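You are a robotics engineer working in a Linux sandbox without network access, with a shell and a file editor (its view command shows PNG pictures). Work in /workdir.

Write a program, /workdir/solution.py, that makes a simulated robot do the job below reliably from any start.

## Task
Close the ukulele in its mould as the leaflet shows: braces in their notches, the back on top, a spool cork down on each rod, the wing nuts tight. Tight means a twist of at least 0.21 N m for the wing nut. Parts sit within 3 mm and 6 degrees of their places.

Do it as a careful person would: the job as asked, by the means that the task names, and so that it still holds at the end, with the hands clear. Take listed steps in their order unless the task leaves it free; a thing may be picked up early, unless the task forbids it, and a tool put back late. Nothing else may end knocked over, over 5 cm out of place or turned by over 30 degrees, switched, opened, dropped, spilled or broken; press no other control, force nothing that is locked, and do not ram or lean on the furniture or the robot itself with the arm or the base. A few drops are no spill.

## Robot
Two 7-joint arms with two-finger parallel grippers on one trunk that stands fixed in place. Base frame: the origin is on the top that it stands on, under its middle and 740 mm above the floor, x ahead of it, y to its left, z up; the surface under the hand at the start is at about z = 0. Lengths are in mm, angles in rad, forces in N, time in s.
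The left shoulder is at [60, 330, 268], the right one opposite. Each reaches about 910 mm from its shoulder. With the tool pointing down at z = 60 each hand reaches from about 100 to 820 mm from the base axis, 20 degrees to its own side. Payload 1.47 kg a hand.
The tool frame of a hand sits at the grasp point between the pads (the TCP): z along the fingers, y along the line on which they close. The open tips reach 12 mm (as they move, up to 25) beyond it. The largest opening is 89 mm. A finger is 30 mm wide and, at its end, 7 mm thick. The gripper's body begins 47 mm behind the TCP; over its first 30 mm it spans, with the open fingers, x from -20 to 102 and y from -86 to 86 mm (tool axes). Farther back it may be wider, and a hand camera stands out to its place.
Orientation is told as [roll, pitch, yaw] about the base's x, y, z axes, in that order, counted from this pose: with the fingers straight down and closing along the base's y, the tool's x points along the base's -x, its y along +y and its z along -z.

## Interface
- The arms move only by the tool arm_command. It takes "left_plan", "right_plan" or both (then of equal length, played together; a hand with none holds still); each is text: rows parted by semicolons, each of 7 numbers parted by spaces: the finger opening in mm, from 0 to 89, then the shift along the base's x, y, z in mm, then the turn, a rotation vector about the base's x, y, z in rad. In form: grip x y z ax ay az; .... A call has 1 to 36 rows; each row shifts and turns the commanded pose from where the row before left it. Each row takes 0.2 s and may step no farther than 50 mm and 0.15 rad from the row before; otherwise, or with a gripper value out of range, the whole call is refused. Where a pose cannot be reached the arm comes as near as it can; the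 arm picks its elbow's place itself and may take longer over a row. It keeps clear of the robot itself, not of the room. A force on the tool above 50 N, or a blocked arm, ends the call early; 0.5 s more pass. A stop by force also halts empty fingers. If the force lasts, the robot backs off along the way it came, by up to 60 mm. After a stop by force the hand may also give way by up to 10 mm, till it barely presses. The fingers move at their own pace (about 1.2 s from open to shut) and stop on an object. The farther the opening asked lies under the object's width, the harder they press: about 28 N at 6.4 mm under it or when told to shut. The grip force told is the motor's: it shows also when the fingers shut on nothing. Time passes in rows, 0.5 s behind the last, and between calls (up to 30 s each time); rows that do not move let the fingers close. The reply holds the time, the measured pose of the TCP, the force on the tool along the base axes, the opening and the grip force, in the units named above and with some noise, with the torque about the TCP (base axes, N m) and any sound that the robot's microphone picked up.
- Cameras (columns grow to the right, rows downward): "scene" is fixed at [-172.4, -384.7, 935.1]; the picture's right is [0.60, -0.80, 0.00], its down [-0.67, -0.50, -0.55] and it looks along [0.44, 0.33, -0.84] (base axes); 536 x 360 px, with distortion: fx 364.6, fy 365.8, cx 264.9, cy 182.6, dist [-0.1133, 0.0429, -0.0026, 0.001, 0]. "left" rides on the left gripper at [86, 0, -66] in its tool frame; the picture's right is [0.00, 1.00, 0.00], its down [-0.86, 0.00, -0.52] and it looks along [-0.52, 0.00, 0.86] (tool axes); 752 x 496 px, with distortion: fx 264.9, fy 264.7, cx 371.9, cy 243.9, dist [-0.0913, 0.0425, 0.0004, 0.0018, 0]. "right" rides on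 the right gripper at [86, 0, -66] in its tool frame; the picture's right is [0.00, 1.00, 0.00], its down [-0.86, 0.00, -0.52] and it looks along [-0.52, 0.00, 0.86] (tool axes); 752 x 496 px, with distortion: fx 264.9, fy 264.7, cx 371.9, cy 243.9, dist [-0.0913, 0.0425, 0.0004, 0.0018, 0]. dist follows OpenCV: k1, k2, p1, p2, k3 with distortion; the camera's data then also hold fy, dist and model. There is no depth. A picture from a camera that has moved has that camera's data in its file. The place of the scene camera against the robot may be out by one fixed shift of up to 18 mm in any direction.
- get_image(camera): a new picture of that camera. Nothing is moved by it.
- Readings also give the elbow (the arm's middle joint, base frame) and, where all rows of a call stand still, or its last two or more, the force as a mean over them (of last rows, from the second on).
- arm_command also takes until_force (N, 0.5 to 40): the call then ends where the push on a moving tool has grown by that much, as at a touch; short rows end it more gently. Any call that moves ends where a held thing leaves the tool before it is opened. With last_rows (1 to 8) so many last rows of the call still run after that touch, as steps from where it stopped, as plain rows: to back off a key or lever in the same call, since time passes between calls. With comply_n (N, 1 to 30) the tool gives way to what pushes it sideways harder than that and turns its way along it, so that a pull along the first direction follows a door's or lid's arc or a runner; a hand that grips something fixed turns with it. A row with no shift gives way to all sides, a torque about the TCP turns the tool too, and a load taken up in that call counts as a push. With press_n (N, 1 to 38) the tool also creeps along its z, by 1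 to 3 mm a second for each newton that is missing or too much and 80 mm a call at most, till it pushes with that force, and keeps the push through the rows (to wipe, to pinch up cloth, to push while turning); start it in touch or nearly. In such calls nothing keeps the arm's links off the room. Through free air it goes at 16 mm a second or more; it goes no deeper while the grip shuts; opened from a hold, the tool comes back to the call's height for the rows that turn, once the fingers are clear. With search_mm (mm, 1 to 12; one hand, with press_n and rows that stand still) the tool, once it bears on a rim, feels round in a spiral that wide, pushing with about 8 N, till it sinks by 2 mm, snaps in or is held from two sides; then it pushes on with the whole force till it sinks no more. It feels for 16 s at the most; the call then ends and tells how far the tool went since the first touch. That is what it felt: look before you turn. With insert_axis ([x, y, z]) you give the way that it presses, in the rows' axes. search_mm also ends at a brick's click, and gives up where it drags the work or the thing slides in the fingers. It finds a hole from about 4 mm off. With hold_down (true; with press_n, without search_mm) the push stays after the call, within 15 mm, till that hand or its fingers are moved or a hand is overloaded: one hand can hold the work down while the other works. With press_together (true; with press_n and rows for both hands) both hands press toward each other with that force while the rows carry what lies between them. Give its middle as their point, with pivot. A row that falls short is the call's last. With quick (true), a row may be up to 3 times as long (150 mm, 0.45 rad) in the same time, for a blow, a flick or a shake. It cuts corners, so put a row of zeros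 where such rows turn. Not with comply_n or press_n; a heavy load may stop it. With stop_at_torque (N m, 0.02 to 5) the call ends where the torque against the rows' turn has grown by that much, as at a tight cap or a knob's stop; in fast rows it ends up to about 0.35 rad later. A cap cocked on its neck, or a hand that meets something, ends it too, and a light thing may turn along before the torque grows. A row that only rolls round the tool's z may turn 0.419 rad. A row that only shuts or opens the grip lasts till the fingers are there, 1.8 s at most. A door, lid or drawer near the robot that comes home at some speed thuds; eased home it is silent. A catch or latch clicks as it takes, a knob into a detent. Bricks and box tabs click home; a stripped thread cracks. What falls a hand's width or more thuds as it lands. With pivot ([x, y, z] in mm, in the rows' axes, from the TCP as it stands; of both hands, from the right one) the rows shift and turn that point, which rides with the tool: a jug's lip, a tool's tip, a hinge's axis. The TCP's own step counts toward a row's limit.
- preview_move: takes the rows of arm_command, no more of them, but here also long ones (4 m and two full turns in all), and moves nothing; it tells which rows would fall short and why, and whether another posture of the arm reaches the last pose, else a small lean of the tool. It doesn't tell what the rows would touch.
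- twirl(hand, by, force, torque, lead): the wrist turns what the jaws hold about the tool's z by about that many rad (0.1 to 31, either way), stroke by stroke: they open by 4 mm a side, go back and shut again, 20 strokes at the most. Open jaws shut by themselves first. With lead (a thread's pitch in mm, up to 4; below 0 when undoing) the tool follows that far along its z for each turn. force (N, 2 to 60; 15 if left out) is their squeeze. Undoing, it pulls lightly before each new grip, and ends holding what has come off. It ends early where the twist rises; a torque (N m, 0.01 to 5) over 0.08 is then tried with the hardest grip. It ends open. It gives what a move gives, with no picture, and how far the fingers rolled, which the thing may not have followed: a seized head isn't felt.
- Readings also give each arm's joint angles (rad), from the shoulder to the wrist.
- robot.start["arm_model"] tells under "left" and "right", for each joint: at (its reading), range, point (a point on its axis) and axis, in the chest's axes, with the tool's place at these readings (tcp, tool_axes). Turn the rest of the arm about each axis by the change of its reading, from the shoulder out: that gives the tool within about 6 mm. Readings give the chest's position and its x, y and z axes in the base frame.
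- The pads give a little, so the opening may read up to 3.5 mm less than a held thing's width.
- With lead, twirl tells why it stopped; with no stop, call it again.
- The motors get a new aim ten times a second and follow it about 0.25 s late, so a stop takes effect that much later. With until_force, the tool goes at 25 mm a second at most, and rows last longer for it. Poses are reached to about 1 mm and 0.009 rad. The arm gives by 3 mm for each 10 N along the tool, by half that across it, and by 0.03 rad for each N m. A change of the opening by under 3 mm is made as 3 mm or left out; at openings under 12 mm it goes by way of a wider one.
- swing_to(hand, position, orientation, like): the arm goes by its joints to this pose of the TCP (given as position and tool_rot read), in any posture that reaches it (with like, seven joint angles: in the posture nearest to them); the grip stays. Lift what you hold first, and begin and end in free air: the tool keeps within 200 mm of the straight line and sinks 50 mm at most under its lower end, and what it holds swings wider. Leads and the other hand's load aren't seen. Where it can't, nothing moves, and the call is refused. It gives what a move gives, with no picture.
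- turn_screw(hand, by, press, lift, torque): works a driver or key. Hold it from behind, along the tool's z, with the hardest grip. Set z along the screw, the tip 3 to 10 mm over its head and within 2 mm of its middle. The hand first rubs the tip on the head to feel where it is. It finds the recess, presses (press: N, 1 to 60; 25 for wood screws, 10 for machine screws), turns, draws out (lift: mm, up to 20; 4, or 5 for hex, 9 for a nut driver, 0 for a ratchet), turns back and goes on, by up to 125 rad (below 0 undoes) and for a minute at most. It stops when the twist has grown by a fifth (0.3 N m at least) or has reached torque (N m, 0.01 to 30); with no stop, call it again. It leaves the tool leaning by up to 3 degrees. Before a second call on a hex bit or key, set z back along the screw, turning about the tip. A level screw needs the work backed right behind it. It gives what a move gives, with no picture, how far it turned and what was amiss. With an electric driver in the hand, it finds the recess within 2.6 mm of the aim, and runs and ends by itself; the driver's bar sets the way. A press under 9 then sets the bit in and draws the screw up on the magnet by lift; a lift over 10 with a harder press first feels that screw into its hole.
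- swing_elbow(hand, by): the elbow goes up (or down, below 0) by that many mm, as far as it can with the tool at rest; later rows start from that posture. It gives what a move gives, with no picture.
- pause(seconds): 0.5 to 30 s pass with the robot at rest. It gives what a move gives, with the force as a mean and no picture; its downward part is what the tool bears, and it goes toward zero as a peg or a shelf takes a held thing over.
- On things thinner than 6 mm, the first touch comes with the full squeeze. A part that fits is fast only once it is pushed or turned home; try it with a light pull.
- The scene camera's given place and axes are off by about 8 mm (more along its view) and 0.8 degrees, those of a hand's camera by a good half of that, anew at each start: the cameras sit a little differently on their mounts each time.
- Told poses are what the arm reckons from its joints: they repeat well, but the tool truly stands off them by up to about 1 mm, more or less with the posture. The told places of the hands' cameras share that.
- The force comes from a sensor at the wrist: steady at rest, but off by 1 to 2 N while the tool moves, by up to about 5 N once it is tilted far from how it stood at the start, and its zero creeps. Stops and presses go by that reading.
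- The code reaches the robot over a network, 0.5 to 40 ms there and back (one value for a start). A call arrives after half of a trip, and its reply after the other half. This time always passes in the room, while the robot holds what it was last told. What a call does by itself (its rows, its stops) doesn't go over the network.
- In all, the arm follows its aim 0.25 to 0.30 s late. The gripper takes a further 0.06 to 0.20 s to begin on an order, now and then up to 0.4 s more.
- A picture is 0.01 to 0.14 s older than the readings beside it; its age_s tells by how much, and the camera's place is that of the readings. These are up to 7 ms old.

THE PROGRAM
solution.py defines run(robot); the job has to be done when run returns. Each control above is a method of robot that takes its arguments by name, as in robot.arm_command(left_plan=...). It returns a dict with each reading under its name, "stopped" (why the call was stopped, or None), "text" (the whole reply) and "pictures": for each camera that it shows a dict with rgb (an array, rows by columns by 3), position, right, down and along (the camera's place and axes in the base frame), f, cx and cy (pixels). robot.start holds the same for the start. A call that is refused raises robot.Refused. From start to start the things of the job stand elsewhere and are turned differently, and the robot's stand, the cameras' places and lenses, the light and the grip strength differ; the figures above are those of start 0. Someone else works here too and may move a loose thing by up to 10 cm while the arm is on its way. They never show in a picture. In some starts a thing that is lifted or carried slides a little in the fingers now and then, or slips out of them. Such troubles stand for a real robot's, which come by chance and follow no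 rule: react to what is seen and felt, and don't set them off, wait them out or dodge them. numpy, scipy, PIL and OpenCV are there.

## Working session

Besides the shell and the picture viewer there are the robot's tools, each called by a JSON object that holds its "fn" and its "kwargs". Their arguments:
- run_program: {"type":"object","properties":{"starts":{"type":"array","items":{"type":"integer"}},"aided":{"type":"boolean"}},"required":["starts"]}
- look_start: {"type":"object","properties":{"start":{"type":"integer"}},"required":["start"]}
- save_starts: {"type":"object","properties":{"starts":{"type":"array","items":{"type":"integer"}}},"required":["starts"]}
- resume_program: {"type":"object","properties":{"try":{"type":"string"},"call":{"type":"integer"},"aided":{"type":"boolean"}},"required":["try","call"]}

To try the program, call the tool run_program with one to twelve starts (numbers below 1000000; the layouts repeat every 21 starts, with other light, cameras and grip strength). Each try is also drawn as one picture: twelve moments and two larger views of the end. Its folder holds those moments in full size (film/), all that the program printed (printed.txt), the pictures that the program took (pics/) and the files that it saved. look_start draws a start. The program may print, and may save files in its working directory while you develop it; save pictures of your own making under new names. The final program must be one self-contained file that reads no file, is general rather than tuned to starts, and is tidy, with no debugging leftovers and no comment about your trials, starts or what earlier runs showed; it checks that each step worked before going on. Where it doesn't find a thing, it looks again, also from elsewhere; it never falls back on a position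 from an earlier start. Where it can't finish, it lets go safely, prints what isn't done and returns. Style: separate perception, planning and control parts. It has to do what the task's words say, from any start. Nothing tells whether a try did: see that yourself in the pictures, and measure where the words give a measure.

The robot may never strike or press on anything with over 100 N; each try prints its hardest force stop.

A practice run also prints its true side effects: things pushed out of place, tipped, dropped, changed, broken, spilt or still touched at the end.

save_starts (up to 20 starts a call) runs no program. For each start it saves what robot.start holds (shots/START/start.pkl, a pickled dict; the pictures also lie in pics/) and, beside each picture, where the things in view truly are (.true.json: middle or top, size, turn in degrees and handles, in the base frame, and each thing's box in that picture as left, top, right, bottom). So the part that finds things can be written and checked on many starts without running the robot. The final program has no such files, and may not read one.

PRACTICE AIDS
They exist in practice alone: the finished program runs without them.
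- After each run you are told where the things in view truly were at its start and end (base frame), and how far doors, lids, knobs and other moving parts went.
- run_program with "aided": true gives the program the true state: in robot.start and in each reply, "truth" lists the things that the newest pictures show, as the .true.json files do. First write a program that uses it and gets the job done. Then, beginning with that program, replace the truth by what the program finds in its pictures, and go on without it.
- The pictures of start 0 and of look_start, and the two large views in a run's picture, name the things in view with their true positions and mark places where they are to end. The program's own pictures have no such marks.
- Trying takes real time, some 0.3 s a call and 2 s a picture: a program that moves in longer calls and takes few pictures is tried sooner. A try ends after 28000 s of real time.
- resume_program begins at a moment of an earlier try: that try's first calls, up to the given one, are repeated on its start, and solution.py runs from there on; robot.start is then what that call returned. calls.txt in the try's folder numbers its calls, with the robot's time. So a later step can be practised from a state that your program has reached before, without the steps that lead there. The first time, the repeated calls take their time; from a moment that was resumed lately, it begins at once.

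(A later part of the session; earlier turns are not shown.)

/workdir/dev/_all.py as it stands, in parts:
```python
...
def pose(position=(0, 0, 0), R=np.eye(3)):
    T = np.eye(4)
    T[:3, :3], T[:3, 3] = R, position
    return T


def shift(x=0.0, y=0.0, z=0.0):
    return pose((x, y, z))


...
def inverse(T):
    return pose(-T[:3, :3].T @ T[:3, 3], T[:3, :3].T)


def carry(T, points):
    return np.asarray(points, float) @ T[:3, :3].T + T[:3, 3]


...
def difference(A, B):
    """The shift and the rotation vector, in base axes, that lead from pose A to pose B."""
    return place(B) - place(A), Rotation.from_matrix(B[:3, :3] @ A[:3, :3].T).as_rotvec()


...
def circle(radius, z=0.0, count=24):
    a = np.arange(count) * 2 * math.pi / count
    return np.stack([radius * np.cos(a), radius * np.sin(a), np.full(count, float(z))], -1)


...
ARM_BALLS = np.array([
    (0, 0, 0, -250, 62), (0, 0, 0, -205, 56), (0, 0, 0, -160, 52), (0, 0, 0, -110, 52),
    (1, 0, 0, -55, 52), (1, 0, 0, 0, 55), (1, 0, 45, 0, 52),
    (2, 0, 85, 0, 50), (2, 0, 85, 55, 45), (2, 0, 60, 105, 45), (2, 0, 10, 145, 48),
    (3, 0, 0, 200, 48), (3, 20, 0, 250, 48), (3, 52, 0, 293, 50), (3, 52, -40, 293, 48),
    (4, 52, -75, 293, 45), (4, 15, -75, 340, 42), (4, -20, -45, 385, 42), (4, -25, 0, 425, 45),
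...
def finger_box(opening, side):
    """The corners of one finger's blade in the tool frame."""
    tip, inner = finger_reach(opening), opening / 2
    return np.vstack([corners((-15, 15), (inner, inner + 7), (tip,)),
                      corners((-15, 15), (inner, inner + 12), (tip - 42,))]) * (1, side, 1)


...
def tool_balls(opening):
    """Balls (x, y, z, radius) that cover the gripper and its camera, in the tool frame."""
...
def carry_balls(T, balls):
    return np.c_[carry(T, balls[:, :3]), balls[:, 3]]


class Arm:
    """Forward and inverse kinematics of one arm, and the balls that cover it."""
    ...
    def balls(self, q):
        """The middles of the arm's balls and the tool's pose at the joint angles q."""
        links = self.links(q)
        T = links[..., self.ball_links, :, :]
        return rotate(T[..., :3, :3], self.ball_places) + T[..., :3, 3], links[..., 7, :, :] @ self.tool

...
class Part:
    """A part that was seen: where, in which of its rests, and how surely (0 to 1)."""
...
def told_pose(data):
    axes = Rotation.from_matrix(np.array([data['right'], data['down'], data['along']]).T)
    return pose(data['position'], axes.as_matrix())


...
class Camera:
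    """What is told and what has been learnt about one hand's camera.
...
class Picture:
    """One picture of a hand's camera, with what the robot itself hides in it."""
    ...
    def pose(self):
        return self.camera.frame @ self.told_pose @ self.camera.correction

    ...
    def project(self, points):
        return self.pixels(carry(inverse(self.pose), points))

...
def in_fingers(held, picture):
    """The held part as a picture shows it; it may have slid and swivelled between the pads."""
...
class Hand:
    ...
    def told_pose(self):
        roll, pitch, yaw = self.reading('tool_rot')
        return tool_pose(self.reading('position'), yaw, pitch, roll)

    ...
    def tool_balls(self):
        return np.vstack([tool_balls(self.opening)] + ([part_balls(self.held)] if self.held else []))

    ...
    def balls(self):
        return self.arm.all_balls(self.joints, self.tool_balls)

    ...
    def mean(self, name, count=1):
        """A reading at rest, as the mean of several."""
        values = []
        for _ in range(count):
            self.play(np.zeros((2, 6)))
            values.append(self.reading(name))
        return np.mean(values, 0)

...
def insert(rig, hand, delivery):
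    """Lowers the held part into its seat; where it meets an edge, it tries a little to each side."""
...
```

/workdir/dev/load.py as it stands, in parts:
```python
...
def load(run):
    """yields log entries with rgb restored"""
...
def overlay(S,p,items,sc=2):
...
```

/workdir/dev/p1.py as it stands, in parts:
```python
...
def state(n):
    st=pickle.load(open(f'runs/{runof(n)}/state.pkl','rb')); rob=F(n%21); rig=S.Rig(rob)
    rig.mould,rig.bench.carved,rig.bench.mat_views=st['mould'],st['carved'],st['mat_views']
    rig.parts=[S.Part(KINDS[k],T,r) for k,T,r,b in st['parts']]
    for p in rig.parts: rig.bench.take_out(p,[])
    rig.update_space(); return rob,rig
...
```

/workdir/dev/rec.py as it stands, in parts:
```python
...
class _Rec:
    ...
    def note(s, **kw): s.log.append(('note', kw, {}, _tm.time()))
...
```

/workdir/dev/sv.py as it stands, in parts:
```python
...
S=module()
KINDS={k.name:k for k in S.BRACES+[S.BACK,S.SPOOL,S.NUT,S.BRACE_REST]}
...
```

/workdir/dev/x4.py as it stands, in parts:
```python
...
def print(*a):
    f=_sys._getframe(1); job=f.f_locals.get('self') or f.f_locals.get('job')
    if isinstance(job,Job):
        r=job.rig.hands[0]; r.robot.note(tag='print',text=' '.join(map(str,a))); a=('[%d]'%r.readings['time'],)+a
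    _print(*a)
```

```bash
cd /workdir && cat dev/p1.py dev/p2.py dev/p3.py; cat dump.py; python3 dev/lg.py 015_start35 | head -20
```

```text
"""offline planning on the survey maps"""
import sys; sys.path.insert(0,'dev')
from sv import *
from fake2 import F
def state(n):
    st=pickle.load(open(f'runs/{runof(n)}/state.pkl','rb')); rob=F(n%21); rig=S.Rig(rob)
    rig.mould,rig.bench.carved,rig.bench.mat_views=st['mould'],st['carved'],st['mat_views']
    rig.parts=[S.Part(KINDS[k],T,r) for k,T,r,b in st['parts']]
    for p in rig.parts: rig.bench.take_out(p,[])
    rig.update_space(); return rob,rig
def hn(r): return 'LR'[int(r.arm.points[0,1]<0)]
def describe(m):
    g=m.grasp; T=m.reach.pose; pit=np.degrees(np.arcsin(T[2,0])); d=m.delivery
    return '%s %s r%d %s cost %.1f (%.1f,%.1f) pitch %.0f op %.0f hov %d/%d q5 %.1f/%.1f -> %s'%(m.part.kind.name,S.place(m.part.pose)[:2].round(),m.part.rest,hn(m.reach),m.cost,m.reach.cost,d.reach.cost,pit,g.opening,m.reach.approach[2],d.reach.approach[2],m.reach.joints[4],d.reach.joints[4],'seat' if d.seat else 'PASS '+describe(d.passed) if d.passed else ('up ' if g.use=='stand' else 'cramped ' if g.cramped else 'RELAY ')+str(S.place(d.laid.pose)[:2].round()))
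if __name__=='__main__':
  lim=float(sys.argv[1])
  for n in map(int,sys.argv[2:]):
    rob,rig=state(n); t=time.time(); fixed=[]; count=0; relays=0
    for seats in S.seats_by_step():
        while any(s.part is None for s in seats):
            op=[s for s in seats if s.part is None]; parts=[p for p in rig.parts if p not in fixed and any(s.kind is p.kind for s in op)]
            t1=time.time(); PL=S.Planner([rig.lone_mover(h) for h in rig.hands],rig.mould,rig.floor,op,rig.on_mat,[]); m=PL.best_move(parts); count+=1
            if m is None or count>40:
                print(n,'NO MOVE',[(p.kind.name,S.place(p.pose)[:2].round(),p.rest) for p in parts],round(time.time()-t1))
                for p in parts: rig.parts.remove(p)
                rig.update_space(); break
            d=m.delivery; relays+=bool(d.laid and m.grasp.use!='stand')
            if max(m.reach.cost,d.reach.cost)>lim or d.passed or m.grasp.cramped or time.time()-t1>12: print(n,describe(m),'t %.0f'%(time.time()-t1))
            h=[h for h in rig.hands if h.arm is m.reach.arm][0]; part=m.part
            try:
                h.readings[h.name+'_opening']=m.grasp.opening; rig.go(h,m.reach.joints,m.reach.approach); rig.parts.remove(m.part); rig.update_space()
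                h.held=S.Part(m.part.kind,S.inverse(m.grasp.tool)); h.readings[h.name+'_opening']=m.grasp.width; rig.go(h,d.reach.joints,d.reach.approach)
                if d.passed:
                    m=d.passed; d=m.delivery; o=rig.other(h); o.readings[o.name+'_opening']=30
                    if not rig.swing(o,m.reach.joints): print('no way to take')
                    h.held=None; h=o; rig.go(h,d.reach.joints,d.reach.approach)
            except S.Trouble as e: print(n,'TROUBLE',e,'held' if h.held else 'empty',describe(m))
            h.held=None
            if part in rig.parts: rig.parts.remove(part)
            if d.seat: d.seat.part=S.Part(m.part.kind,rig.mould@d.seat.pose); fixed.append(d.seat.part); rig.parts.append(d.seat.part)
            else: rig.parts.append(d.laid)
            rig.update_space()
    print(n,'moves',count,'relays',relays,'swings',rob.sw,'time',round(time.time()-t),flush=True)
"""why no move: p2.py N x y"""
import sys; sys.path.insert(0,'dev')
from p1 import *
def setup(n,x,y):
    rob,rig=state(n); part=min(rig.parts,key=lambda p:np.hypot(*(S.place(p.pose)[:2]-(x,y))))
    for seats in S.seats_by_step():
        if any(s.kind is part.kind for s in seats): break
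        rig.parts=[p for p in rig.parts if not any(s.kind is p.kind for s in seats)]+[S.Part(s.kind,rig.mould@s.pose) for s in seats]
    rig.update_space(); return rig,part,S.Planner([rig.lone_mover(h) for h in rig.hands],rig.mould,rig.floor,seats,rig.on_mat,[])
if __name__=='__main__':
  a=list(map(int,sys.argv[1:]))
  for n,x,y in zip(a[::3],a[1::3],a[2::3]):
    rig,part,PL=setup(n,x,y); rows=[]
    for g in S.grasps_of(part.kind,part.rest):
        for yaw in (np.radians(range(0,360,15)) if part.kind is S.SPOOL else [0]):
            T=part.pose@S.turn(S.Z,yaw)@g.tool; b=S.tool_balls(g.opening); gap=PL.movers[0].tool_gap
            rows.append((PL.tightness(T[None],g.opening)[0]+g.cost,gap(T,b[b[:,3]>6]),gap(T,b[b[:,3]<=6]),g,T))
    ok=[r for r in rows if np.isfinite(r[0])]; print(n,x,y,'options',len(rows),'free',len(ok))
    if not ok:
        for r in sorted(rows,key=lambda r:-min(r[1]-4,r[2]-.8))[:5]: print('  body %.1f tips %.1f pitch %.0f yaw %.0f op %d'%(r[1],r[2],np.degrees(np.arcsin(r[4][2,0])),np.degrees(np.arctan2(-r[4][1,0],-r[4][0,0])),r[3].opening))
    k=0
    for i,r in enumerate(sorted(ok,key=lambda r:r[0])):
        for m in PL.movers:
            R=PL.reach(m,r[4],S.laden_balls(part.kind,r[3],r[3].opening),r[0])
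            if R and k<3: k+=1; print('  rank',i,hn(R),'cost %.1f pitch %.0f yaw %.0f'%(R.cost,np.degrees(np.arcsin(r[4][2,0])),np.degrees(np.arctan2(-r[4][1,0],-r[4][0,0]))),R.joints)
        if k>=3: break
import sys; sys.path.insert(0,'dev')
from p2 import *
a=list(map(int,sys.argv[1:]))
for n,x,y in zip(a[::3],a[1::3],a[2::3]):
    rig,part,PL=setup(n,x,y); print(n,part.kind.name,S.place(part.pose),np.degrees(S.heading(part.pose)),part.rest); rows=[]
    for g in S.grasps_of(part.kind,part.rest):
        T=part.pose@g.tool; c=PL.tightness(T[None],g.opening)[0]
        if not np.isfinite(c): continue
        for m in PL.movers:
            b=S.laden_balls(part.kind,g,g.opening); res=[]
            for z in (0,45,90):
                q=m.arm.postures(S.shift(z=z)@T); res.append(m.arm_gap(q,b).max() if len(q) else -999)
                if z==0: b0=m.arm_gap(q,S.tool_balls(g.opening)).max() if len(q) else -999
            rows.append((min(res),res,b0,'LR'[int(m.arm.points[0,1]<0)],S.place(g.tool).round(),np.degrees(np.arcsin(T[2,0])).round(),np.degrees(np.arctan2(-T[1,0],-T[0,0])).round(),c))
    for r in sorted(rows,key=lambda r:-r[0])[:6]: print(np.array(r[1]),round(r[2],1),*r[3:])
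import json,pickle,sys
import numpy as np
for s in list(range(24))+[42]:
    th={}
    for c in ('scene','left','right'):
        for x in json.load(open(f'shots/{s}/pics/000_{c}.true.json'))['things']:
            th[(x['name'],tuple(x['centre']))]=x
    st=pickle.load(open(f'shots/{s}/start.pkl','rb'))
    print('---',s, st['left_position'],st['right_position'],st['arm_model']['left']['point'][0])
    g={}
    for x in th.values():
        if any(k in x['name'] for k in('valve','knob')) and 'block' not in x['name']: continue
        g.setdefault(x['name'],[]).append('(%d,%d,%d|%d%s)'%(*x['centre'],x['yaw'],'' if x['tilt'] in (0,) or (x['name']=='wing nut' and x['tilt']==90) else ' t%d'%x['tilt']))
    print('; '.join(k.replace('ukulele ','').replace('clamp ','')+' '+''.join(v) for k,v in g.items()))
106 snap0 middle brace0 [ 85 635] l c1.0 seat
135   !! the middle brace lies otherwise than planned
138 snap1 middle brace0 [ 86 635] l c1.4 seat
158 snap2 long brace0 [170 538] l c3.6 seat
174   !! no way for the left arm
174   !! no way for the left arm
174   !! no way for the left arm
174   !! no way for the left arm
174   !! no way for the left arm
174   !! no way for the left arm
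174   !! no way for the left arm
174   !! no way for the left arm
174   !! no way for the left arm
174   !! no way for the left arm
174   !! no way for the left arm
174   !! no way for the left arm
174   !! no way for the left arm
174   !! no way for the left arm
174   !! no way for the left arm
174   !! Giving up: no way for the left arm
```

```bash
cd /workdir && export OMP_NUM_THREADS=1 OPENBLAS_NUM_THREADS=1 && cat dev/fake2.py && sed -e 's/^def state(n):/_po=S.Arm.postures\ndef _po2(s,*a,**k):\n    q=_po(s,*a,**k); return q[q[:,5]>0.15]\nS.Arm.postures=_po2\ndef state(n):/' dev/p1.py > dev/p1n.py && (timeout 570 python3 dev/p1n.py 5 22 23 24 25 26 27 28 29 30 31 32 > /tmp/a.txt 2>&1 & timeout 570 python3 dev/p1n.py 5 33 34 35 36 37 38 39 40 41 42 > /tmp/b.txt 2>&1; wait); cat /tmp/a.txt /tmp/b.txt | cut -c1-220
```

```text
"""kinematic fake: pictures are stubbed; uses a rough true map"""
import sys,time; sys.path.insert(0,'dev')
from load import *
S=module()
MY={0:90,1:40,2:40,3:90,4:140,5:340,6:40,7:40,8:40,9:90,10:140,11:40,12:340,13:40,14:490,15:-10,16:140,17:540,18:90,19:140,20:40}
class F:
    class Refused(Exception): pass
    def __init__(s,n):
        s.start=pickle.load(open(f'shots/{n}/start.pkl','rb')); s.st={k:v for k,v in s.start.items() if k!='pictures'}; s.n=0; s.sw=0
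    def swing_to(s,hand,position,orientation,like): s.sw+=1; s.st[hand+'_joint angles']=like; s.st[hand+'_position']=position; s.st[hand+'_tool_rot']=orientation; return dict(s.st)
if __name__=='__main__':
  for n in map(int,sys.argv[1:]):
    f=F(n); rig=S.Rig(f); mx=308 if n in(0,15) else 358; t=time.time()
    rig.look=lambda h:(h.name,S.carry(h.pose,(86,0,-66)).round(),np.degrees(h.reading('tool_rot')).round(),h.joints.round(1))
    print(rig.view([rig.hands[0]],(300,-130,0),(300,-130,450),0)); print(rig.view([rig.hands[1]],(300,150,0),(300,150,450),0))
    rig.mould=S.shift(mx,MY[n]); rig.bench.mat_views[rig.bench.mask(S.corners((-40,mx+392),(MY[n]-1150,MY[n]+360),(0,))[[0,1,3,2]])]=1; rig.update_space()
    for tg,eye,yaw in S.survey_plan(rig.mould,0): print(eye,round(yaw,1),rig.view(rig.hands[::1 if tg[1]<40 else -1],tg,eye,yaw),f.sw)
    print(time.time()-t)
22 long brace [240.  25.] r0 L cost 16.9 (10.9,1.7) pitch -16 op 16 hov 130/90 q5 -0.2/0.7 -> cramped [109. -69.] t 1
22 moves 23 relays 4 swings 84 time 28
23 wing nut [477. -40.] r1 L cost 15.5 (6.3,0.8) pitch 9 op 45 hov 130/90 q5 0.1/-0.1 -> RELAY [400. 314.] t 1
23 NO MOVE [] 0
23 moves 21 relays 3 swings 67 time 19
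24 moves 21 relays 2 swings 76 time 20
25 moves 22 relays 3 swings 83 time 24
26 middle brace [309. 162.] r0 L cost 6.3 (6.1,0.2) pitch -8 op 16 hov 90/90 q5 0.0/-0.0 -> seat t 0
26 wing nut [480. 262.] r1 L cost 16.9 (7.3,1.0) pitch -0 op 42 hov 130/90 q5 0.6/-0.1 -> RELAY [302. 603.] t 1
26 moves 22 relays 3 swings 72 time 21
27 wing nut [ 539. -236.] r1 R cost 10.7 (5.2,3.3) pitch -0 op 42 hov 130/90 q5 0.0/-1.8 -> up [407. 310.] t 1
27 wing nut [ 177. -328.] r1 L cost 14.5 (5.3,0.6) pitch -9 op 42 hov 90/90 q5 0.1/-0.1 -> RELAY [407. 301.] t 1
27 wing nut [494. 112.] r1 R cost 17.4 (7.4,2.2) pitch 9 op 37 hov 130/90 q5 0.1/-0.4 -> RELAY [ 405. -214.] t 1
27 moves 22 relays 3 swings 93 time 31
28 moves 23 relays 4 swings 78 time 25
29 moves 22 relays 3 swings 75 time 23
30 TROUBLE no way for the left arm empty long brace [  51. -201.] r0 L cost 3.6 (3.1,0.5) pitch -8 op 24 hov 90/90 q5 -0.9/0.1 -> seat
30 moves 20 relays 1 swings 81 time 30
31 short brace [182. 394.] r0 L cost 6.8 (6.4,0.4) pitch -17 op 24 hov 240/90 q5 0.5/0.1 -> seat t 0
31 spool [ 680. -132.] r0 R cost 6.5 (5.4,1.1) pitch -29 op 55 hov 300/90 q5 0.3/0.6 -> seat t 0
31 moves 21 relays 2 swings 73 time 26
32 moves 20 relays 1 swings 89 time 29
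33 moves 24 relays 5 swings 78 time 23
34 moves 22 relays 3 swings 84 time 23
35 short brace [229. 684.] r1 L cost 11.6 (2.5,2.7) pitch -9 op 22 hov 90/0 q5 -0.0/0.9 -> PASS short brace [220.   0.] r0 R cost 6.5 (1.8,1.6) pitch 0 op 30 hov 56/90 q5 0.7/0.1 -> RELAY [127.  50.] t 1
35 wing nut [130. 379.] r1 L cost 16.4 (7.5,1.3) pitch 46 op 46 hov 90/90 q5 -0.3/0.6 -> RELAY [ 74. 645.] t 1
35 moves 23 relays 3 swings 66 time 19
36 wing nut [ 236. -312.] r1 L cost 11.2 (6.0,2.7) pitch -0 op 42 hov 90/90 q5 -0.0/0.4 -> up [309. 221.] t 0
36 wing nut [ 618. -260.] r1 R cost 18.2 (8.4,1.2) pitch -17 op 42 hov 300/90 q5 0.3/0.1 -> RELAY [ 398. -259.] t 1
36 moves 22 relays 3 swings 91 time 30
37 short brace [173. 324.] r0 R cost 8.5 (7.0,1.5) pitch 13 op 24 hov 90/90 q5 0.2/0.2 -> seat t 1
37 moves 22 relays 3 swings 87 time 24
38 long brace [ 33. 431.] r0 L cost 9.5 (5.3,1.3) pitch -28 op 24 hov 90/90 q5 -0.6/0.6 -> RELAY [ 68. 699.] t 0
38 moves 22 relays 3 swings 78 time 24
39 long brace [237.  61.] r0 R cost 15.6 (9.4,2.5) pitch 31 op 16 hov 130/90 q5 -0.7/0.4 -> cramped [ 429. -229.] t 1
39 moves 21 relays 2 swings 90 time 32
40 middle brace [169. 108.] r1 R cost 12.8 (4.5,2.5) pitch 0 op 22 hov 90/0 q5 0.1/1.4 -> PASS middle brace [380.   0.] r0 L cost 5.8 (1.1,1.2) pitch 0 op 30 hov 56/90 q5 1.0/0.0 -> RELAY [448. 379.] t 3
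40 moves 21 relays 1 swings 73 time 23
41 wing nut [474.   3.] r1 L cost 14.9 (5.3,0.6) pitch -0 op 47 hov 180/90 q5 -0.0/-0.0 -> RELAY [400. 306.] t 1
41 moves 20 relays 1 swings 81 time 25
42 moves 22 relays 3 swings 95 time 33
```

```bash
cd /workdir; python3 - <<'E'
import pickle,numpy as np
np.set_printoptions(precision=1,suppress=True,linewidth=170)
st=pickle.load(open('runs/012_start23/state.pkl','rb')); print([(k,T[:2,3].round()) for k,T,r,b in st['parts']])
for run in ('015_start42','015_start24','015_start25','015_start35'):
    L=pickle.load(open(f'runs/{run}/log.pkl','rb')); out=None
    for name,kw,r,t in L:
        if name=='note' and kw['tag']=='move':
            if out: print(run[4:],out)
            out=kw['what'] if 'nut' not in kw['what'] else None
        if out and name=='arm_command' and kw.get('until_force')==5:
            h='left' if 'left_plan' in kw else 'right'; out+=' %s'%np.array(r[h+'_position'])
    if out: print(run[4:],out)
E
```

```text
[('brace rest', array([175.,  42.])), ('long brace', array([ 112., -180.])), ('short brace', array([176.,  96.])), ('middle brace', array([187., -75.])), ('back', array([359., 287.])), ('spool', array([ 642., -312.])), ('spool', array([ 425., -235.])), ('spool', array([ 503., -236.])), ('spool', array([ 333., -183.])), ('spool', array([ 409., -140.])), ('wing nut', array([ 257., -201.])), ('wing nut', array([ 573., -318.])), ('wing nut', array([ 345., -251.])), ('wing nut', array([477., -40.]))]
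start42 short brace0 [ 78 180] r c1.7 seat [308.5 112.4  84.8]
start42 long brace0 [104  88] r c1.5 seat [307.2  30.4  84.7]
start42 middle brace0 [  65 -101] l c3.3 seat [305.6 164.7  99.4] [306.1 164.2  98.8] [305.5 164.9  99. ] [304.8 165.3  98.5] [304.3 164.5  97.1] [305.2 164.5  96.9] [306.1 164.2  96.5] [307.  164.6  90.9] [307.2 165.3  88.3]
start42 back0 [324 328] l c1.7 seat [306.1  81.8 103. ]
start42 spool0 [ 391 -136] l c0.7 seat [379.4 168.3 124.2] [379.  168.2 123.9] [379.1 168.6 124.2] [378.2 168.3 123.7] [378.2 168.  123.5] [378.4 167.6 123.2] [378.  167.6 100. ]
start42 spool0 [ 550 -240] r c1.3 seat [217.   34.9 101.3]
start42 spool0 [ 245 -219] l c1.6 seat [233.5 168.6 128. ] [234.6 168.5 115. ] [234.6 169.4 127.4] [232.1 170.2 129.1] [233.  168.2 128.1] [233.3 168.  127.7] [234.3 167.8 126.4] [235.1 168.6 103.8]
start42 spool0 [327 -84] l c2.4 seat
start42 spool0 [329 -86] r c1.8 seat [307.5 -40.7 100.7]
start42 spool0 [-19 -84] l c4.3 seat [398.9  32.5 105.3]
start24 long brace0 [ 114 -114] l c1.8 seat [356.9 -20.   85.9]
start24 middle brace0 [109 125] r c2.2 seat [357.8 115.4  85.6]
start24 short brace0 [150 206] r c1.2 seat [357.6  61.9  83.2]
start24 back0 [359 320] l c1.6 seat [357.1  31.6 103. ]
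start24 spool0 [ 527 -337] r c1.7 seat [268.9 -14.1 104. ]
start24 spool0 [ 287 -193] l c0.8 seat [286.2 118.  122.9] [286.4 118.1 100.5]
start24 spool0 [ 604 -262] r c0.7 seat [356.8 -90.6 100. ]
start24 spool0 [ 185 -260] l c0.8 seat [430.1 118.1 123.6] [430.4 118.3 101.4]
start24 spool0 [ 422 -143] r c1.7 seat [448.4 -14.2 124.9] [449.8 -14.  125.5] [449.4 -14.1 124.3] [449.3 -13.4 123.7] [448.9 -14.  115.9] [449.1 -14.2 116.1] [449.1 -14.2 115.8] [450.9 -13.9 123.7] [449.2 -14.3 116.1] [449.  -14.  115.8] [449.5 -13.2 123.9] [448.9 -14.3 115.5] [448.8 -14.5 115.7] [448.9 -14.6 121.6] [448.7 -14.6 114.9] [448.8 -14.9 115.1] [450.2 -14.4 124.1]
start24 spool0 [ 407 -190] r c0.9 seat [448.4 -14.8 100.2]
start25 short brace0 [ 309 -117] l c1.2 seat [369.1 162.4  84.5]
start25 middle brace0 [75 85] r c3.4 seat [346.7 214.8  87. ]
start25 long brace0 [196  26] l c9.1 carry
start25 long brace0 [ 97 -79] l c1.0 seat [357.8  81.4  98.5] [358.7  80.6  86. ]
start25 back0 [350 426] l c1.4 seat
start25 back0 [351 425] l c1.1 seat
start25 back0 [433 438] l c0.9 seat [357.7 131.4 102.5]
start25 spool0 [ 388 -160] l c1.6 seat [428.6 218.4 126.1] [428.8 218.9 103.6]
start25 spool0 [144 235] r c1.6 seat [357.8   9.2 103.4]
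start25 spool0 [370 -66] r c1.2 seat [267.1  84.5 126.4] [268.8  84.7 126.3] [267.7  85.  126.7] [267.   84.9 126.7] [266.9  85.  126.4] [267.4  84.  103.6]
start25 spool0 [ 583 -136] r c2.2 seat [450.   85.5 102.7]
start25 spool0 [447 -51] r c1.3 seat [285.3 218.8 101. ]
start35 middle brace0 [ 85 635] l c1.0 seat
start35 middle brace0 [ 86 635] l c1.4 seat [358.3 564.1  87. ]
start35 long brace0 [170 538] l c3.6 seat
```

```bash
cd /workdir && cat > dev/cl.py <<'E'
"""close-up records of a run: recs(run) -> list of dicts with picture, note, truth"""
import sys; sys.path.insert(0,'dev')
from sv import *
def part_of(t): return t and S.Part(KINDS[t[0]],t[1],t[2],t[3])
def recs(run,tags=None):
    d='/workdir/runs/'+run; L=pickle.load(open(d+'/log.pkl','rb'))
    cache=d+'/sums.pkl'
    if os.path.exists(cache): files=pickle.load(open(cache,'rb'))
    else:
        files={int(cv2.imread(f).sum()):f for f in glob.glob(d+'/pics/*.png')}; pickle.dump(files,open(cache,'wb'))
    snaps=[l[1]['snap'] for l in L if l[0]=='note' and l[1].get('tag')=='snap']; st=snaps[0]['start']
    cams={h:S.Camera(*v[:4]) for h,v in snaps[0]['hands'].items()}
    arms={h:S.Arm(st['arm_model'][h],S.pose((0,0,268)),h=='left') for h in cams}
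    last={}; note=None; snap=None; move=None; out=[]
    for i,(name,kw,r,t) in enumerate(L):
        if name=='note':
            if kw['tag']=='snap': snap=kw['snap']
            elif kw['tag']=='move': move=kw
            elif kw['tag']!='print': note=kw
            continue
        last.update({k:v for k,v in r.items() if k not in('pictures','truth')})
        if name=='get_image' and note and (tags is None or note['tag'] in tags):
            out.append(Rec(i=i,L=L,cam=kw['camera'],data=r['pictures'][kw['camera']],note=note,last=dict(last),truth=r.get('truth'),snap=snap,move=move,files=files,cams=cams,arms=arms,run=run))
    return out
class Rec:
    def __init__(s,**k): s.__dict__.update(k); s.held=part_of(s.note['held']); s.part=part_of(s.note['part']); s.pose=s.note['pose']; s.goal=s.note['goal']; s.tag=s.note['tag']; s.t=s.last['time']
    def pic(s):
        s.data['rgb']=cv2.imread(s.files[s.data['sum']])[...,::-1].copy(); b=[S.CAMERA_POST]
        for h in s.arms:
            m,T=s.arms[h].balls(np.array(s.last[h+'_joint angles'])); B=np.c_[m,S.ARM_BALLS[:,4]]
            b+=[B[s.arms[h].ball_links<5]] if h==s.cam else [B,S.carry_balls(T,S.tool_balls(s.last[h+'_opening']))]
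        p=S.Picture(s.data,s.cams[s.cam],s.last[s.cam+'_opening'],np.vstack(b)); p.s=dict(data=dict(s.data)); del s.data['rgb']; return p
    def after(s,pred):
        for name,kw,r,t in s.L[s.i+1:]:
            if name=='note' and kw['tag']=='snap': return
            if pred(name,kw,r): yield name,kw,r
def sheet(ims,cols,out):
    h=max(i.shape[0] for i in ims); w=max(i.shape[1] for i in ims); ims=[cv2.copyMakeBorder(i,0,h-i.shape[0],0,w-i.shape[1],0) for i in ims]
    while len(ims)%cols: ims.append(np.zeros_like(ims[0]))
    cv2.imwrite(out,np.vstack([np.hstack(ims[k:k+cols]) for k in range(0,len(ims),cols)]))
E
cat > /tmp/v.py <<'E'
import sys; sys.path.insert(0,'dev')
from cl import *
R=recs('015_start42',['come_over_seat']); ims=[]
for k in (4,5,6,7,8,9,18,19):
    r=R[k]; p=r.pic(); im=overlay(S,p,[(r.held.kind.shape,r.pose@r.held.pose),(S.MOULD,r.snap['mould'])],2)
    ims.append(cv2.resize(im[200:900,300:1200],None,fx=.55,fy=.55,interpolation=cv2.INTER_AREA))
sheet(ims,4,'v/a.png')
E
python3 /tmp/v.py
```

```text
(no output)
```

View /workdir/v/a.png

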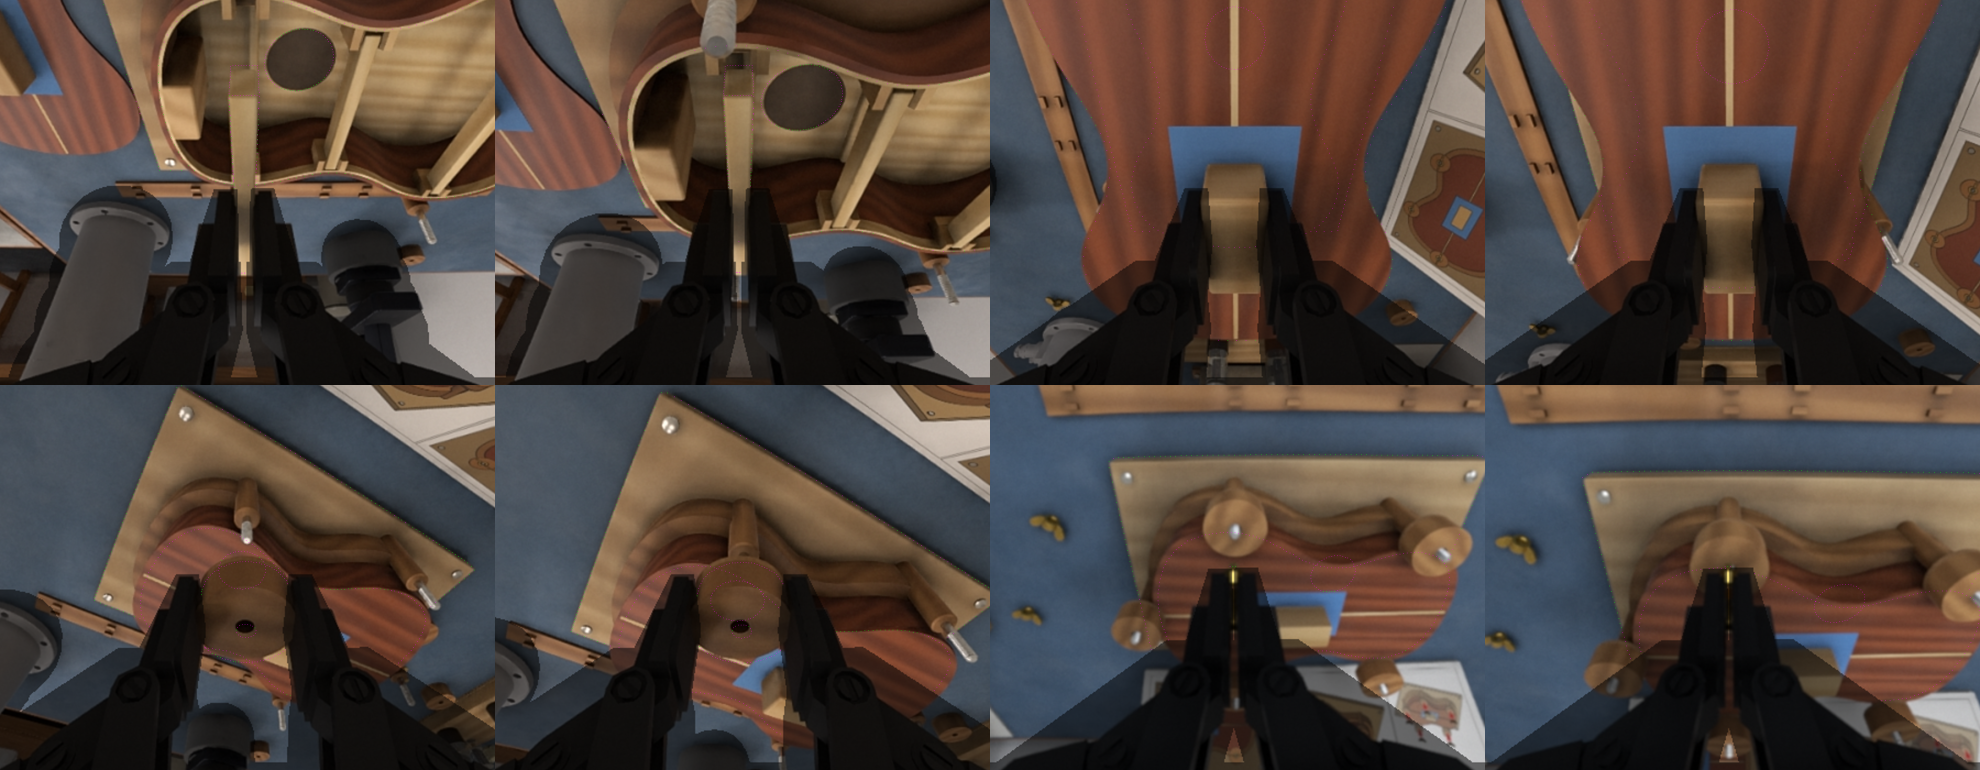

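```bash
cd /workdir && export OMP_NUM_THREADS=1 OPENBLAS_NUM_THREADS=1 && cat > /tmp/v.py <<'E'
import sys; sys.path.insert(0,'dev')
from cl import *
for run in ('015_start42','015_start24','015_start25','015_start35'):
    line=None; mv=None
    for r in recs(run,['come_over_seat','pick']):
        if not r.held or r.held.kind is S.NUT: continue
        p=r.pic(); h=S.in_fingers(r.held,p); d,a=S.difference(r.held.pose,h.pose)
        if r.move is not mv:
            if line: print(line)
            mv=r.move; line='%s %-6s %s'%(run[-2:],r.held.kind.name[:6],r.cam[0])
        line+=' | %4.1f %4.1f %4.1f %5.2f b%.2f'%(*d,a[1],h.belief)
    print(line)
E
python3 /tmp/v.py
```

```text
42 short  r | -1.5  0.3 -0.1 -0.08 b0.92 |  0.2  0.1 -0.3 -0.00 b0.52 | -0.2 -0.2  0.1 -0.02 b0.52
42 long b r |  0.8  0.1 -0.7 -0.01 b0.85 |  0.2  0.1  0.0 -0.02 b0.27 |  1.4  0.2  0.1  0.02 b0.30
42 middle l | -1.2  0.3  0.7 -0.06 b0.96 |  0.1  0.2  0.1 -0.01 b0.49 |  0.7  0.4 -0.3 -0.01 b0.47
42 back   l |  1.2  0.5  0.5  0.00 b0.94 |  1.2  0.6  0.4  0.00 b0.92 |  1.3  0.6  0.2 -0.00 b0.85
42 spool  l |  4.3  0.3  0.2  0.04 b0.66 |  4.8  0.1 -0.9 -0.02 b0.58 |  3.8  0.2  0.0 -0.01 b0.50
42 spool  r |  2.3  0.1 -0.5  0.00 b0.92 |  2.0  0.2 -0.1 -0.04 b0.68 |  2.2 -0.2 -0.7 -0.01 b0.73
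42 spool  l |  0.4  0.2 -0.7 -0.02 b0.66 |  0.4  0.2 -0.3  0.02 b1.00 |  0.3  0.2 -0.3 -0.00 b0.99
42 spool  r |  1.1  0.2 -0.5 -0.01 b0.87 | -0.0  0.1  0.1  0.00 b0.25 |  0.0  0.0 -0.0  0.01 b0.27
42 spool  l |  0.0  0.0  0.0  0.00 b0.00 |  1.6  0.2 -0.9  0.03 b0.59 |  1.0  0.3 -0.9 -0.01 b0.60
24 long b l |  0.7 -0.6  0.5 -0.04 b0.66 |  2.1 -0.8  0.6 -0.03 b0.30 |  2.1 -0.6  0.6 -0.04 b0.31
24 middle r | -1.0  0.2  0.1 -0.05 b0.95 |  0.1  0.2  0.1 -0.02 b0.49 |  0.5 -0.2 -0.4  0.00 b0.39
24 short  r | -0.3  0.1  0.1 -0.04 b0.77 |  1.3  0.1 -0.3  0.01 b0.55 |  0.9 -0.0  0.1  0.00 b0.51
24 back   l |  0.5 -0.2  0.7  0.00 b0.67 |  0.9 -0.2  0.6  0.00 b0.86 |  0.8 -0.2  0.5  0.00 b0.82
24 spool  r |  2.0  0.1 -1.7 -0.01 b0.94 |  1.5  0.1 -1.2  0.01 b0.91 |  1.6  0.2 -1.4  0.01 b0.77
24 spool  l |  1.8 -0.6 -0.9 -0.01 b0.77 |  1.2 -0.5 -0.8 -0.02 b0.72 |  1.2 -0.6 -0.8  0.00 b0.85
24 spool  r |  1.7  0.1 -1.3 -0.02 b0.86 |  2.0  0.1 -1.4 -0.01 b0.90 |  2.2  0.1 -1.5 -0.01 b0.72
24 spool  l |  1.2 -0.7  0.3 -0.02 b0.69 |  1.7 -0.4 -1.1 -0.04 b0.48 |  1.5 -0.6 -0.2 -0.00 b0.55
24 spool  r |  2.4  0.1 -2.2 -0.03 b0.59 |  2.4  0.1 -1.3 -0.00 b0.50 |  1.6  0.0 -0.3  0.04 b0.31
24 spool  r |  1.8  0.1 -0.9 -0.02 b0.77 |  2.0  0.1 -1.3 -0.01 b0.51 |  1.5  0.1 -0.3  0.03 b0.34
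25 short  l | -1.2  1.0  1.2 -0.05 b0.91 |  0.1  1.0  0.4 -0.03 b0.50 |  2.2  1.2  0.2  0.04 b0.53
25 middle r | -1.9  0.5 -0.2 -0.07 b0.97 |  0.1  0.6  0.2 -0.01 b0.41 |  0.2  0.7  0.5 -0.01 b0.48
25 long b l |  1.0 -0.9 -5.6 -0.07 b0.16
25 long b l |  1.1  1.2  0.6 -0.03 b0.95 |  0.4  1.1  0.9 -0.06 b0.49 |  2.8  1.1  0.6  0.01 b0.48
25 back   l |  2.2  1.2 -0.2 -0.01 b0.92 |  2.0  1.2 -0.5 -0.01 b0.87 |  2.1  1.2 -0.3 -0.01 b0.90
25 spool  l |  1.8  0.8 -0.5 -0.04 b0.60 |  2.1  0.8 -0.9 -0.01 b0.70 |  2.3  0.8 -0.5  0.04 b0.50
25 spool  r |  0.0  0.0  0.0  0.00 b0.00 |  1.6  0.6 -0.2 -0.01 b0.88 |  1.5  0.6 -0.2 -0.01 b0.97
25 spool  r |  1.8  0.5 -0.8 -0.01 b0.49 |  1.8  0.6 -0.2 -0.00 b0.92 |  1.6  0.5 -0.0 -0.01 b0.81
25 spool  r |  1.9  0.5 -1.1 -0.02 b0.97 |  1.5  0.4 -0.7 -0.01 b0.72 |  1.6  0.5 -0.8 -0.01 b0.80
25 spool  r |  2.3  0.6 -0.4 -0.01 b0.66 |  2.2  0.5 -0.2 -0.00 b0.65 |  2.3  0.4 -0.3 -0.00 b0.39
35 middle l | -1.9  0.5  0.8 -0.07 b0.83 |  0.1  0.7  0.1 -0.01 b0.51 |  0.2  0.8  0.6 -0.00 b0.53
35 long b l | -0.8  1.0  0.4 -0.01 b0.70
```

```bash
cd /workdir && export OMP_NUM_THREADS=1 OPENBLAS_NUM_THREADS=1 && cat > /tmp/v.py <<'E'
import sys; sys.path.insert(0,'dev')
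from cl import *
ims=[]
def draw(p,im,T,pts,sc,col):
    for a in p.project(S.carry(T,pts)): cv2.circle(im,tuple(np.rint((a+.5)*sc-.5).astype(int).tolist()),1,col,-1)
for run,ks in (('015_start42',(0,2)),('015_start24',(0,1)),('015_start25',(0,2))):
    R=[r for r in recs(run,['come_over_seat']) if r.held.kind is S.SPOOL][::2]
    for k in ks:
        r=R[k]; p=r.pic(); sc=5; im=cv2.resize(cv2.convertScaleAbs(p.rgb[...,::-1],alpha=1.6),None,fx=sc,fy=sc,interpolation=cv2.INTER_CUBIC)
        T=r.pose@r.held.pose; draw(p,im,T,np.vstack([S.circle(18.5,9,40),S.circle(18.5,-9,40),S.circle(3.6,9,12)]),sc,(0,255,0))
        for s in (1,-1): draw(p,im,r.pose,S.finger_box(p.opening,s),sc,(0,255,255))
        for rod in S.RODS: draw(p,im,r.snap['mould']@S.shift(*rod),np.vstack([S.circle(3.1,97,10),S.circle(7.5,69.5,16)]),sc,(255,255,0))
        ims.append(im[200*sc:350*sc,305*sc:440*sc])
sheet(ims,3,'v/a.png')
E
python3 /tmp/v.py
```

```text
(no output)
```

View /workdir/v/a.png

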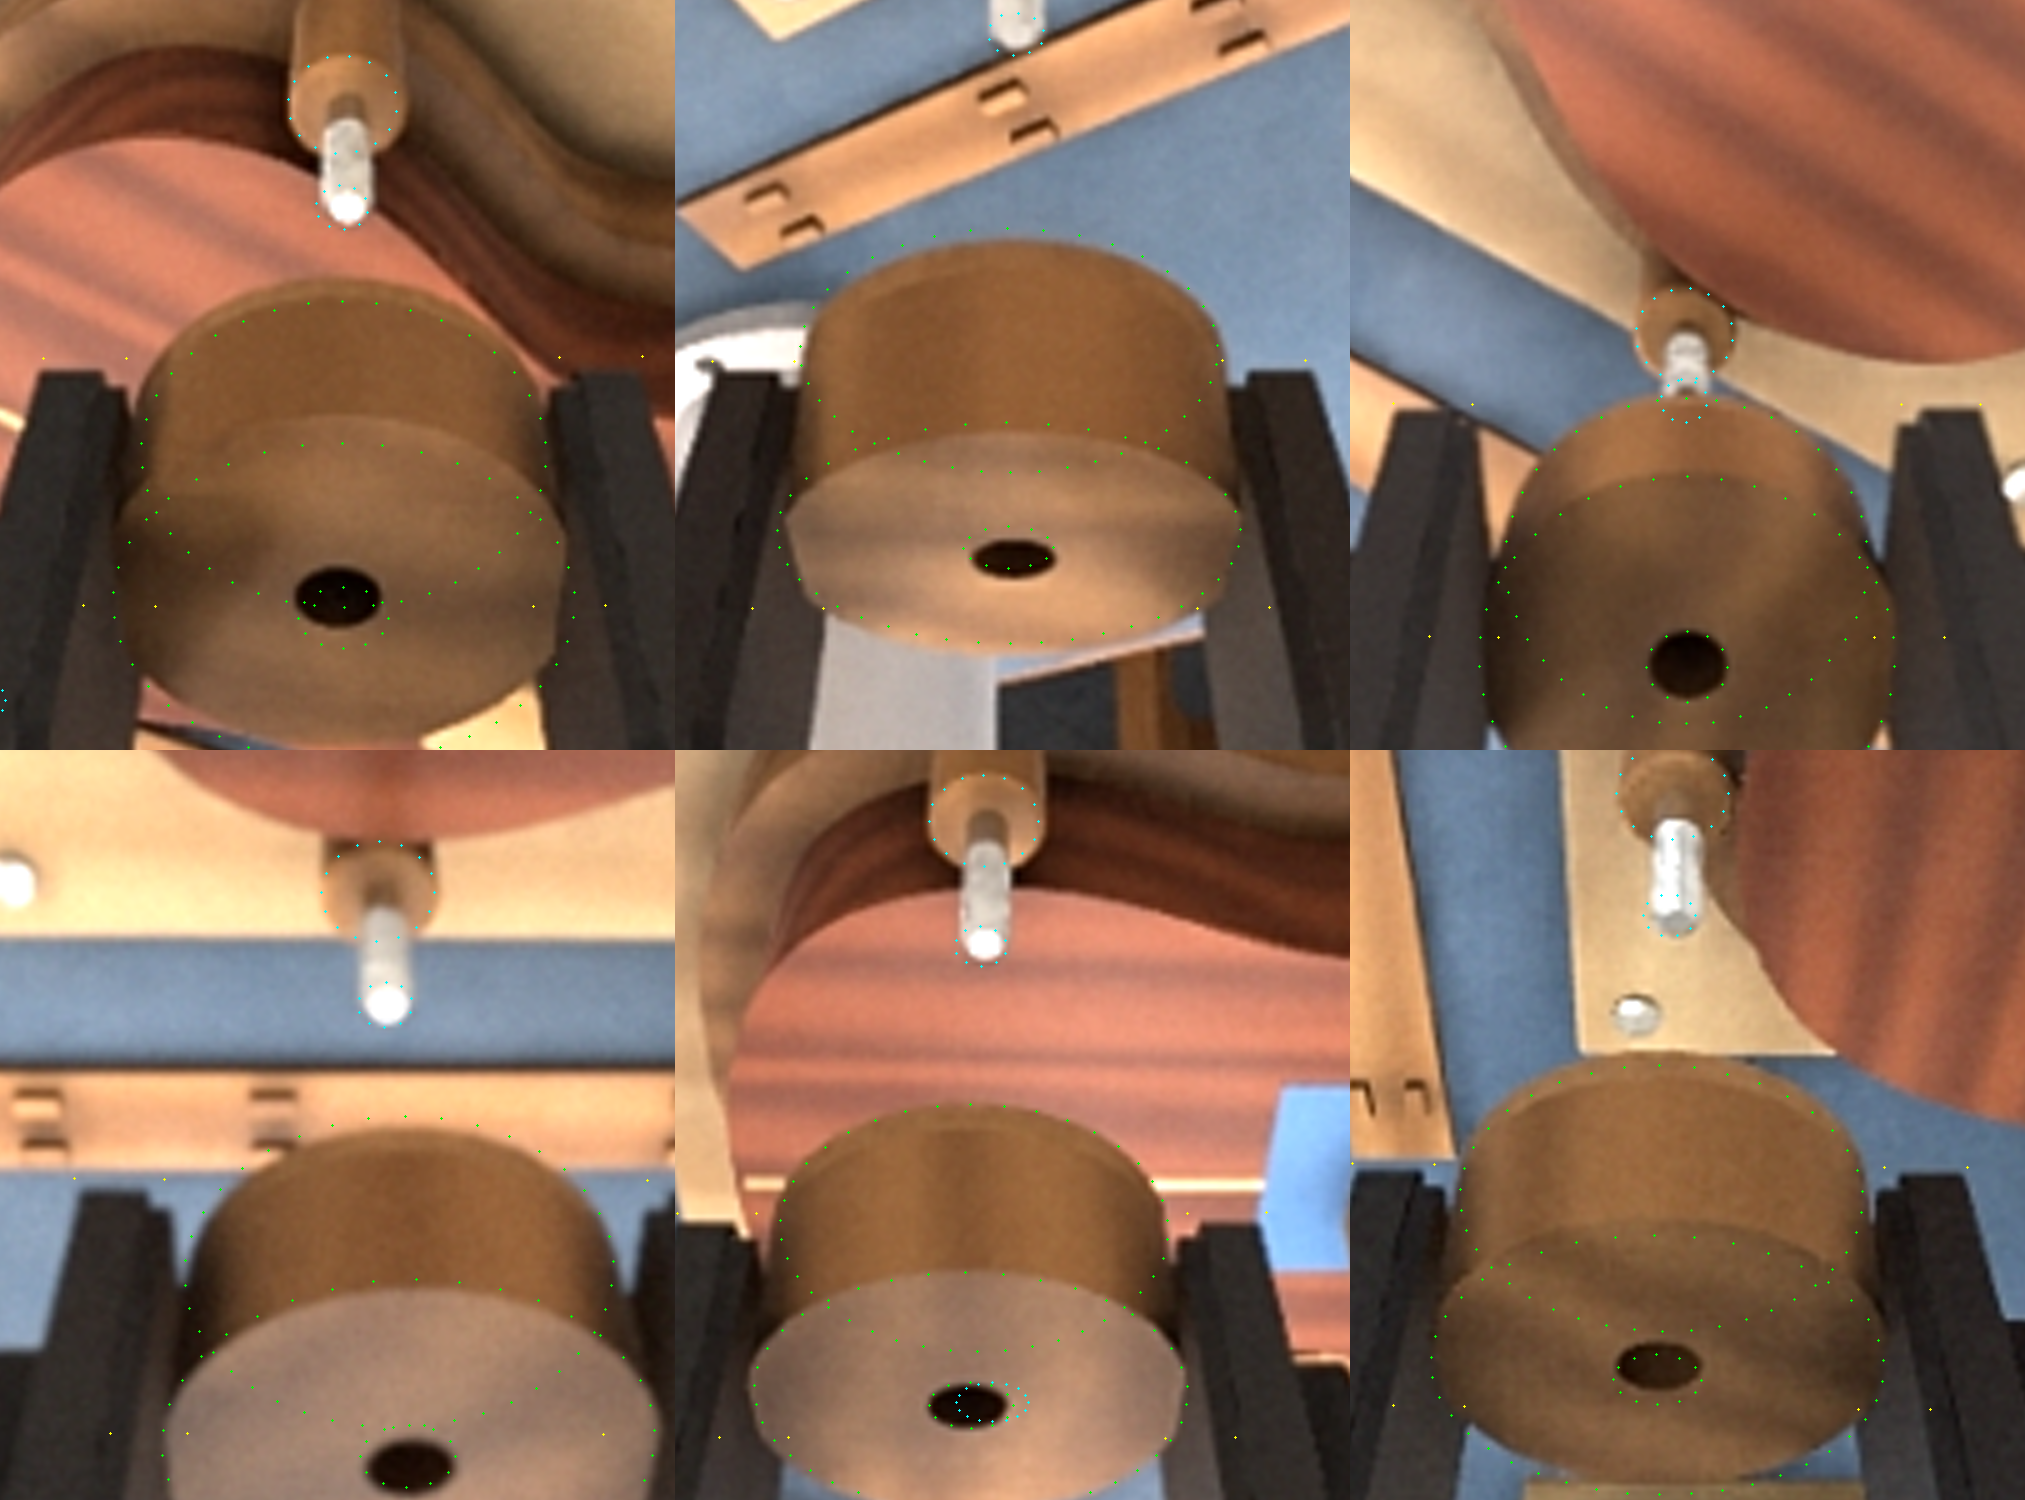

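```bash
cd /workdir && export OMP_NUM_THREADS=1 OPENBLAS_NUM_THREADS=1 && python3 dump.py | grep -o "spool [^;]*" | grep -c " t" ; cat > /tmp/v.py <<'E'
import sys; sys.path.insert(0,'dev')
from cl import *
import collections
D=collections.defaultdict(list)
for run in ('015_start42','015_start24','015_start25'):
    for r in recs(run):
        c=r.cams[r.cam]; T=c.frame@S.told_pose(r.data)@S.inverse(c.mount); d,a=S.difference(r.pose,T)
        prev=[l for l in r.L[:r.i] if l[0] in('arm_command','swing_to')][-1][0]
        D[r.tag,prev].append(np.r_[d,a*1000,r.data['age_s']])
for k,v in D.items(): v=np.array(v); print(k,len(v),'mean',v.mean(0),'sd',v.std(0),'max',abs(v).max(0))
print(r.data.keys())
E
python3 /tmp/v.py; cat dev/tr.py
```

```text
0
('view', 'swing_to') 80 mean [-0.78  0.22 -0.05  0.75  0.31  0.33  0.04] sd [0.71 0.74 0.24 1.12 1.08 1.17 0.01] max [2.15 2.18 0.65 3.85 2.95 2.49 0.06]
('pick', 'swing_to') 83 mean [-0.29  0.25 -0.    1.13  0.67 -0.31  0.04] sd [0.63 0.56 0.25 1.17 1.38 0.95 0.01] max [1.87 1.68 0.56 4.38 3.35 2.25 0.06]
('pick', 'arm_command') 162 mean [-0.29  0.24  0.03  1.13  0.55 -0.41  0.04] sd [0.63 0.58 0.28 0.97 1.31 0.99 0.01] max [2.27 1.77 0.72 3.83 3.8  2.53 0.05]
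('come_over_seat', 'arm_command') 143 mean [-0.11  0.02 -0.04  0.61  0.51 -0.41  0.04] sd [0.55 0.39 0.26 1.03 1.06 1.03 0.01] max [1.81 1.44 0.99 3.58 3.14 3.26 0.06]
('insert', 'arm_command') 27 mean [-0.55 -0.08  0.16  1.01  1.2   0.12  0.04] sd [0.54 0.46 0.3  1.18 1.22 1.14 0.01] max [1.7  1.22 0.85 3.24 3.22 2.53 0.06]
dict_keys(['position', 'right', 'down', 'along', 'f', 'cx', 'cy', 'fy', 'dist', 'model', 'age_s', 'sum'])
import sys,pickle,numpy as np,glob
np.set_printoptions(precision=2,suppress=True,linewidth=200)
rec=[]
for run in sys.argv[1:]:
    L=pickle.load(open(f'/workdir/runs/{run}/log.pkl','rb')); aim={}; err={}; kind={}; last={}
    for name,kw,r,_ in L:
        if name not in('swing_to','arm_command') or 'refused' in r: continue
        h=kw.get('hand') or ('left' if 'left_plan' in kw else 'right'); m=np.array(r[h+'_position'])
        if name=='swing_to': aim[h]=np.array(kw['position']); k='swing'; d=np.zeros(3); n=0
        else:
            R=np.array([x.split() for x in kw[h+'_plan'].split(';')],float); d=R[:,1:4].sum(0); n=len(R)
            if h not in aim: aim[h]=m-d
            aim[h]=aim[h]+d; k='still' if not d.any() else 'turn' if abs(R[:,6].sum())>1 else ('down' if d[2]<-5 else 'up' if d[2]>5 else 'small')+('F' if 'until_force' in kw else '')
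            if r['stopped']: aim[h]=m.copy(); k='stop'
        e=m-aim[h]; rec.append((run,r['time'],h,kind.get(h),k,err.get(h,e*0),e,d,np.linalg.norm(r[h+'_contact_force']),n,np.array(r[h+'_joint angles']))); err[h]=e; kind[h]=k
import collections
G=collections.defaultdict(list)
for x in rec:
    if x[8]<1.5 and x[1]<520: G[(x[3],x[4])].append(np.r_[x[5],x[6]])
for k,v in G.items():
    v=np.array(v)
    if len(v)>5 and k[1]!='stop': print(k,len(v),'mean',v[:,3:].mean(0),'sd',v[:,3:].std(0),'sd change',(v[:,3:]-v[:,:3]).std(0),'max',abs(v[:,3:]).max(0))
for x in [x for x in rec if x[0]==sys.argv[1] and 259<x[1]<330]: print(x[1],x[2][0],x[4],x[9],x[7],'e',x[6])
```

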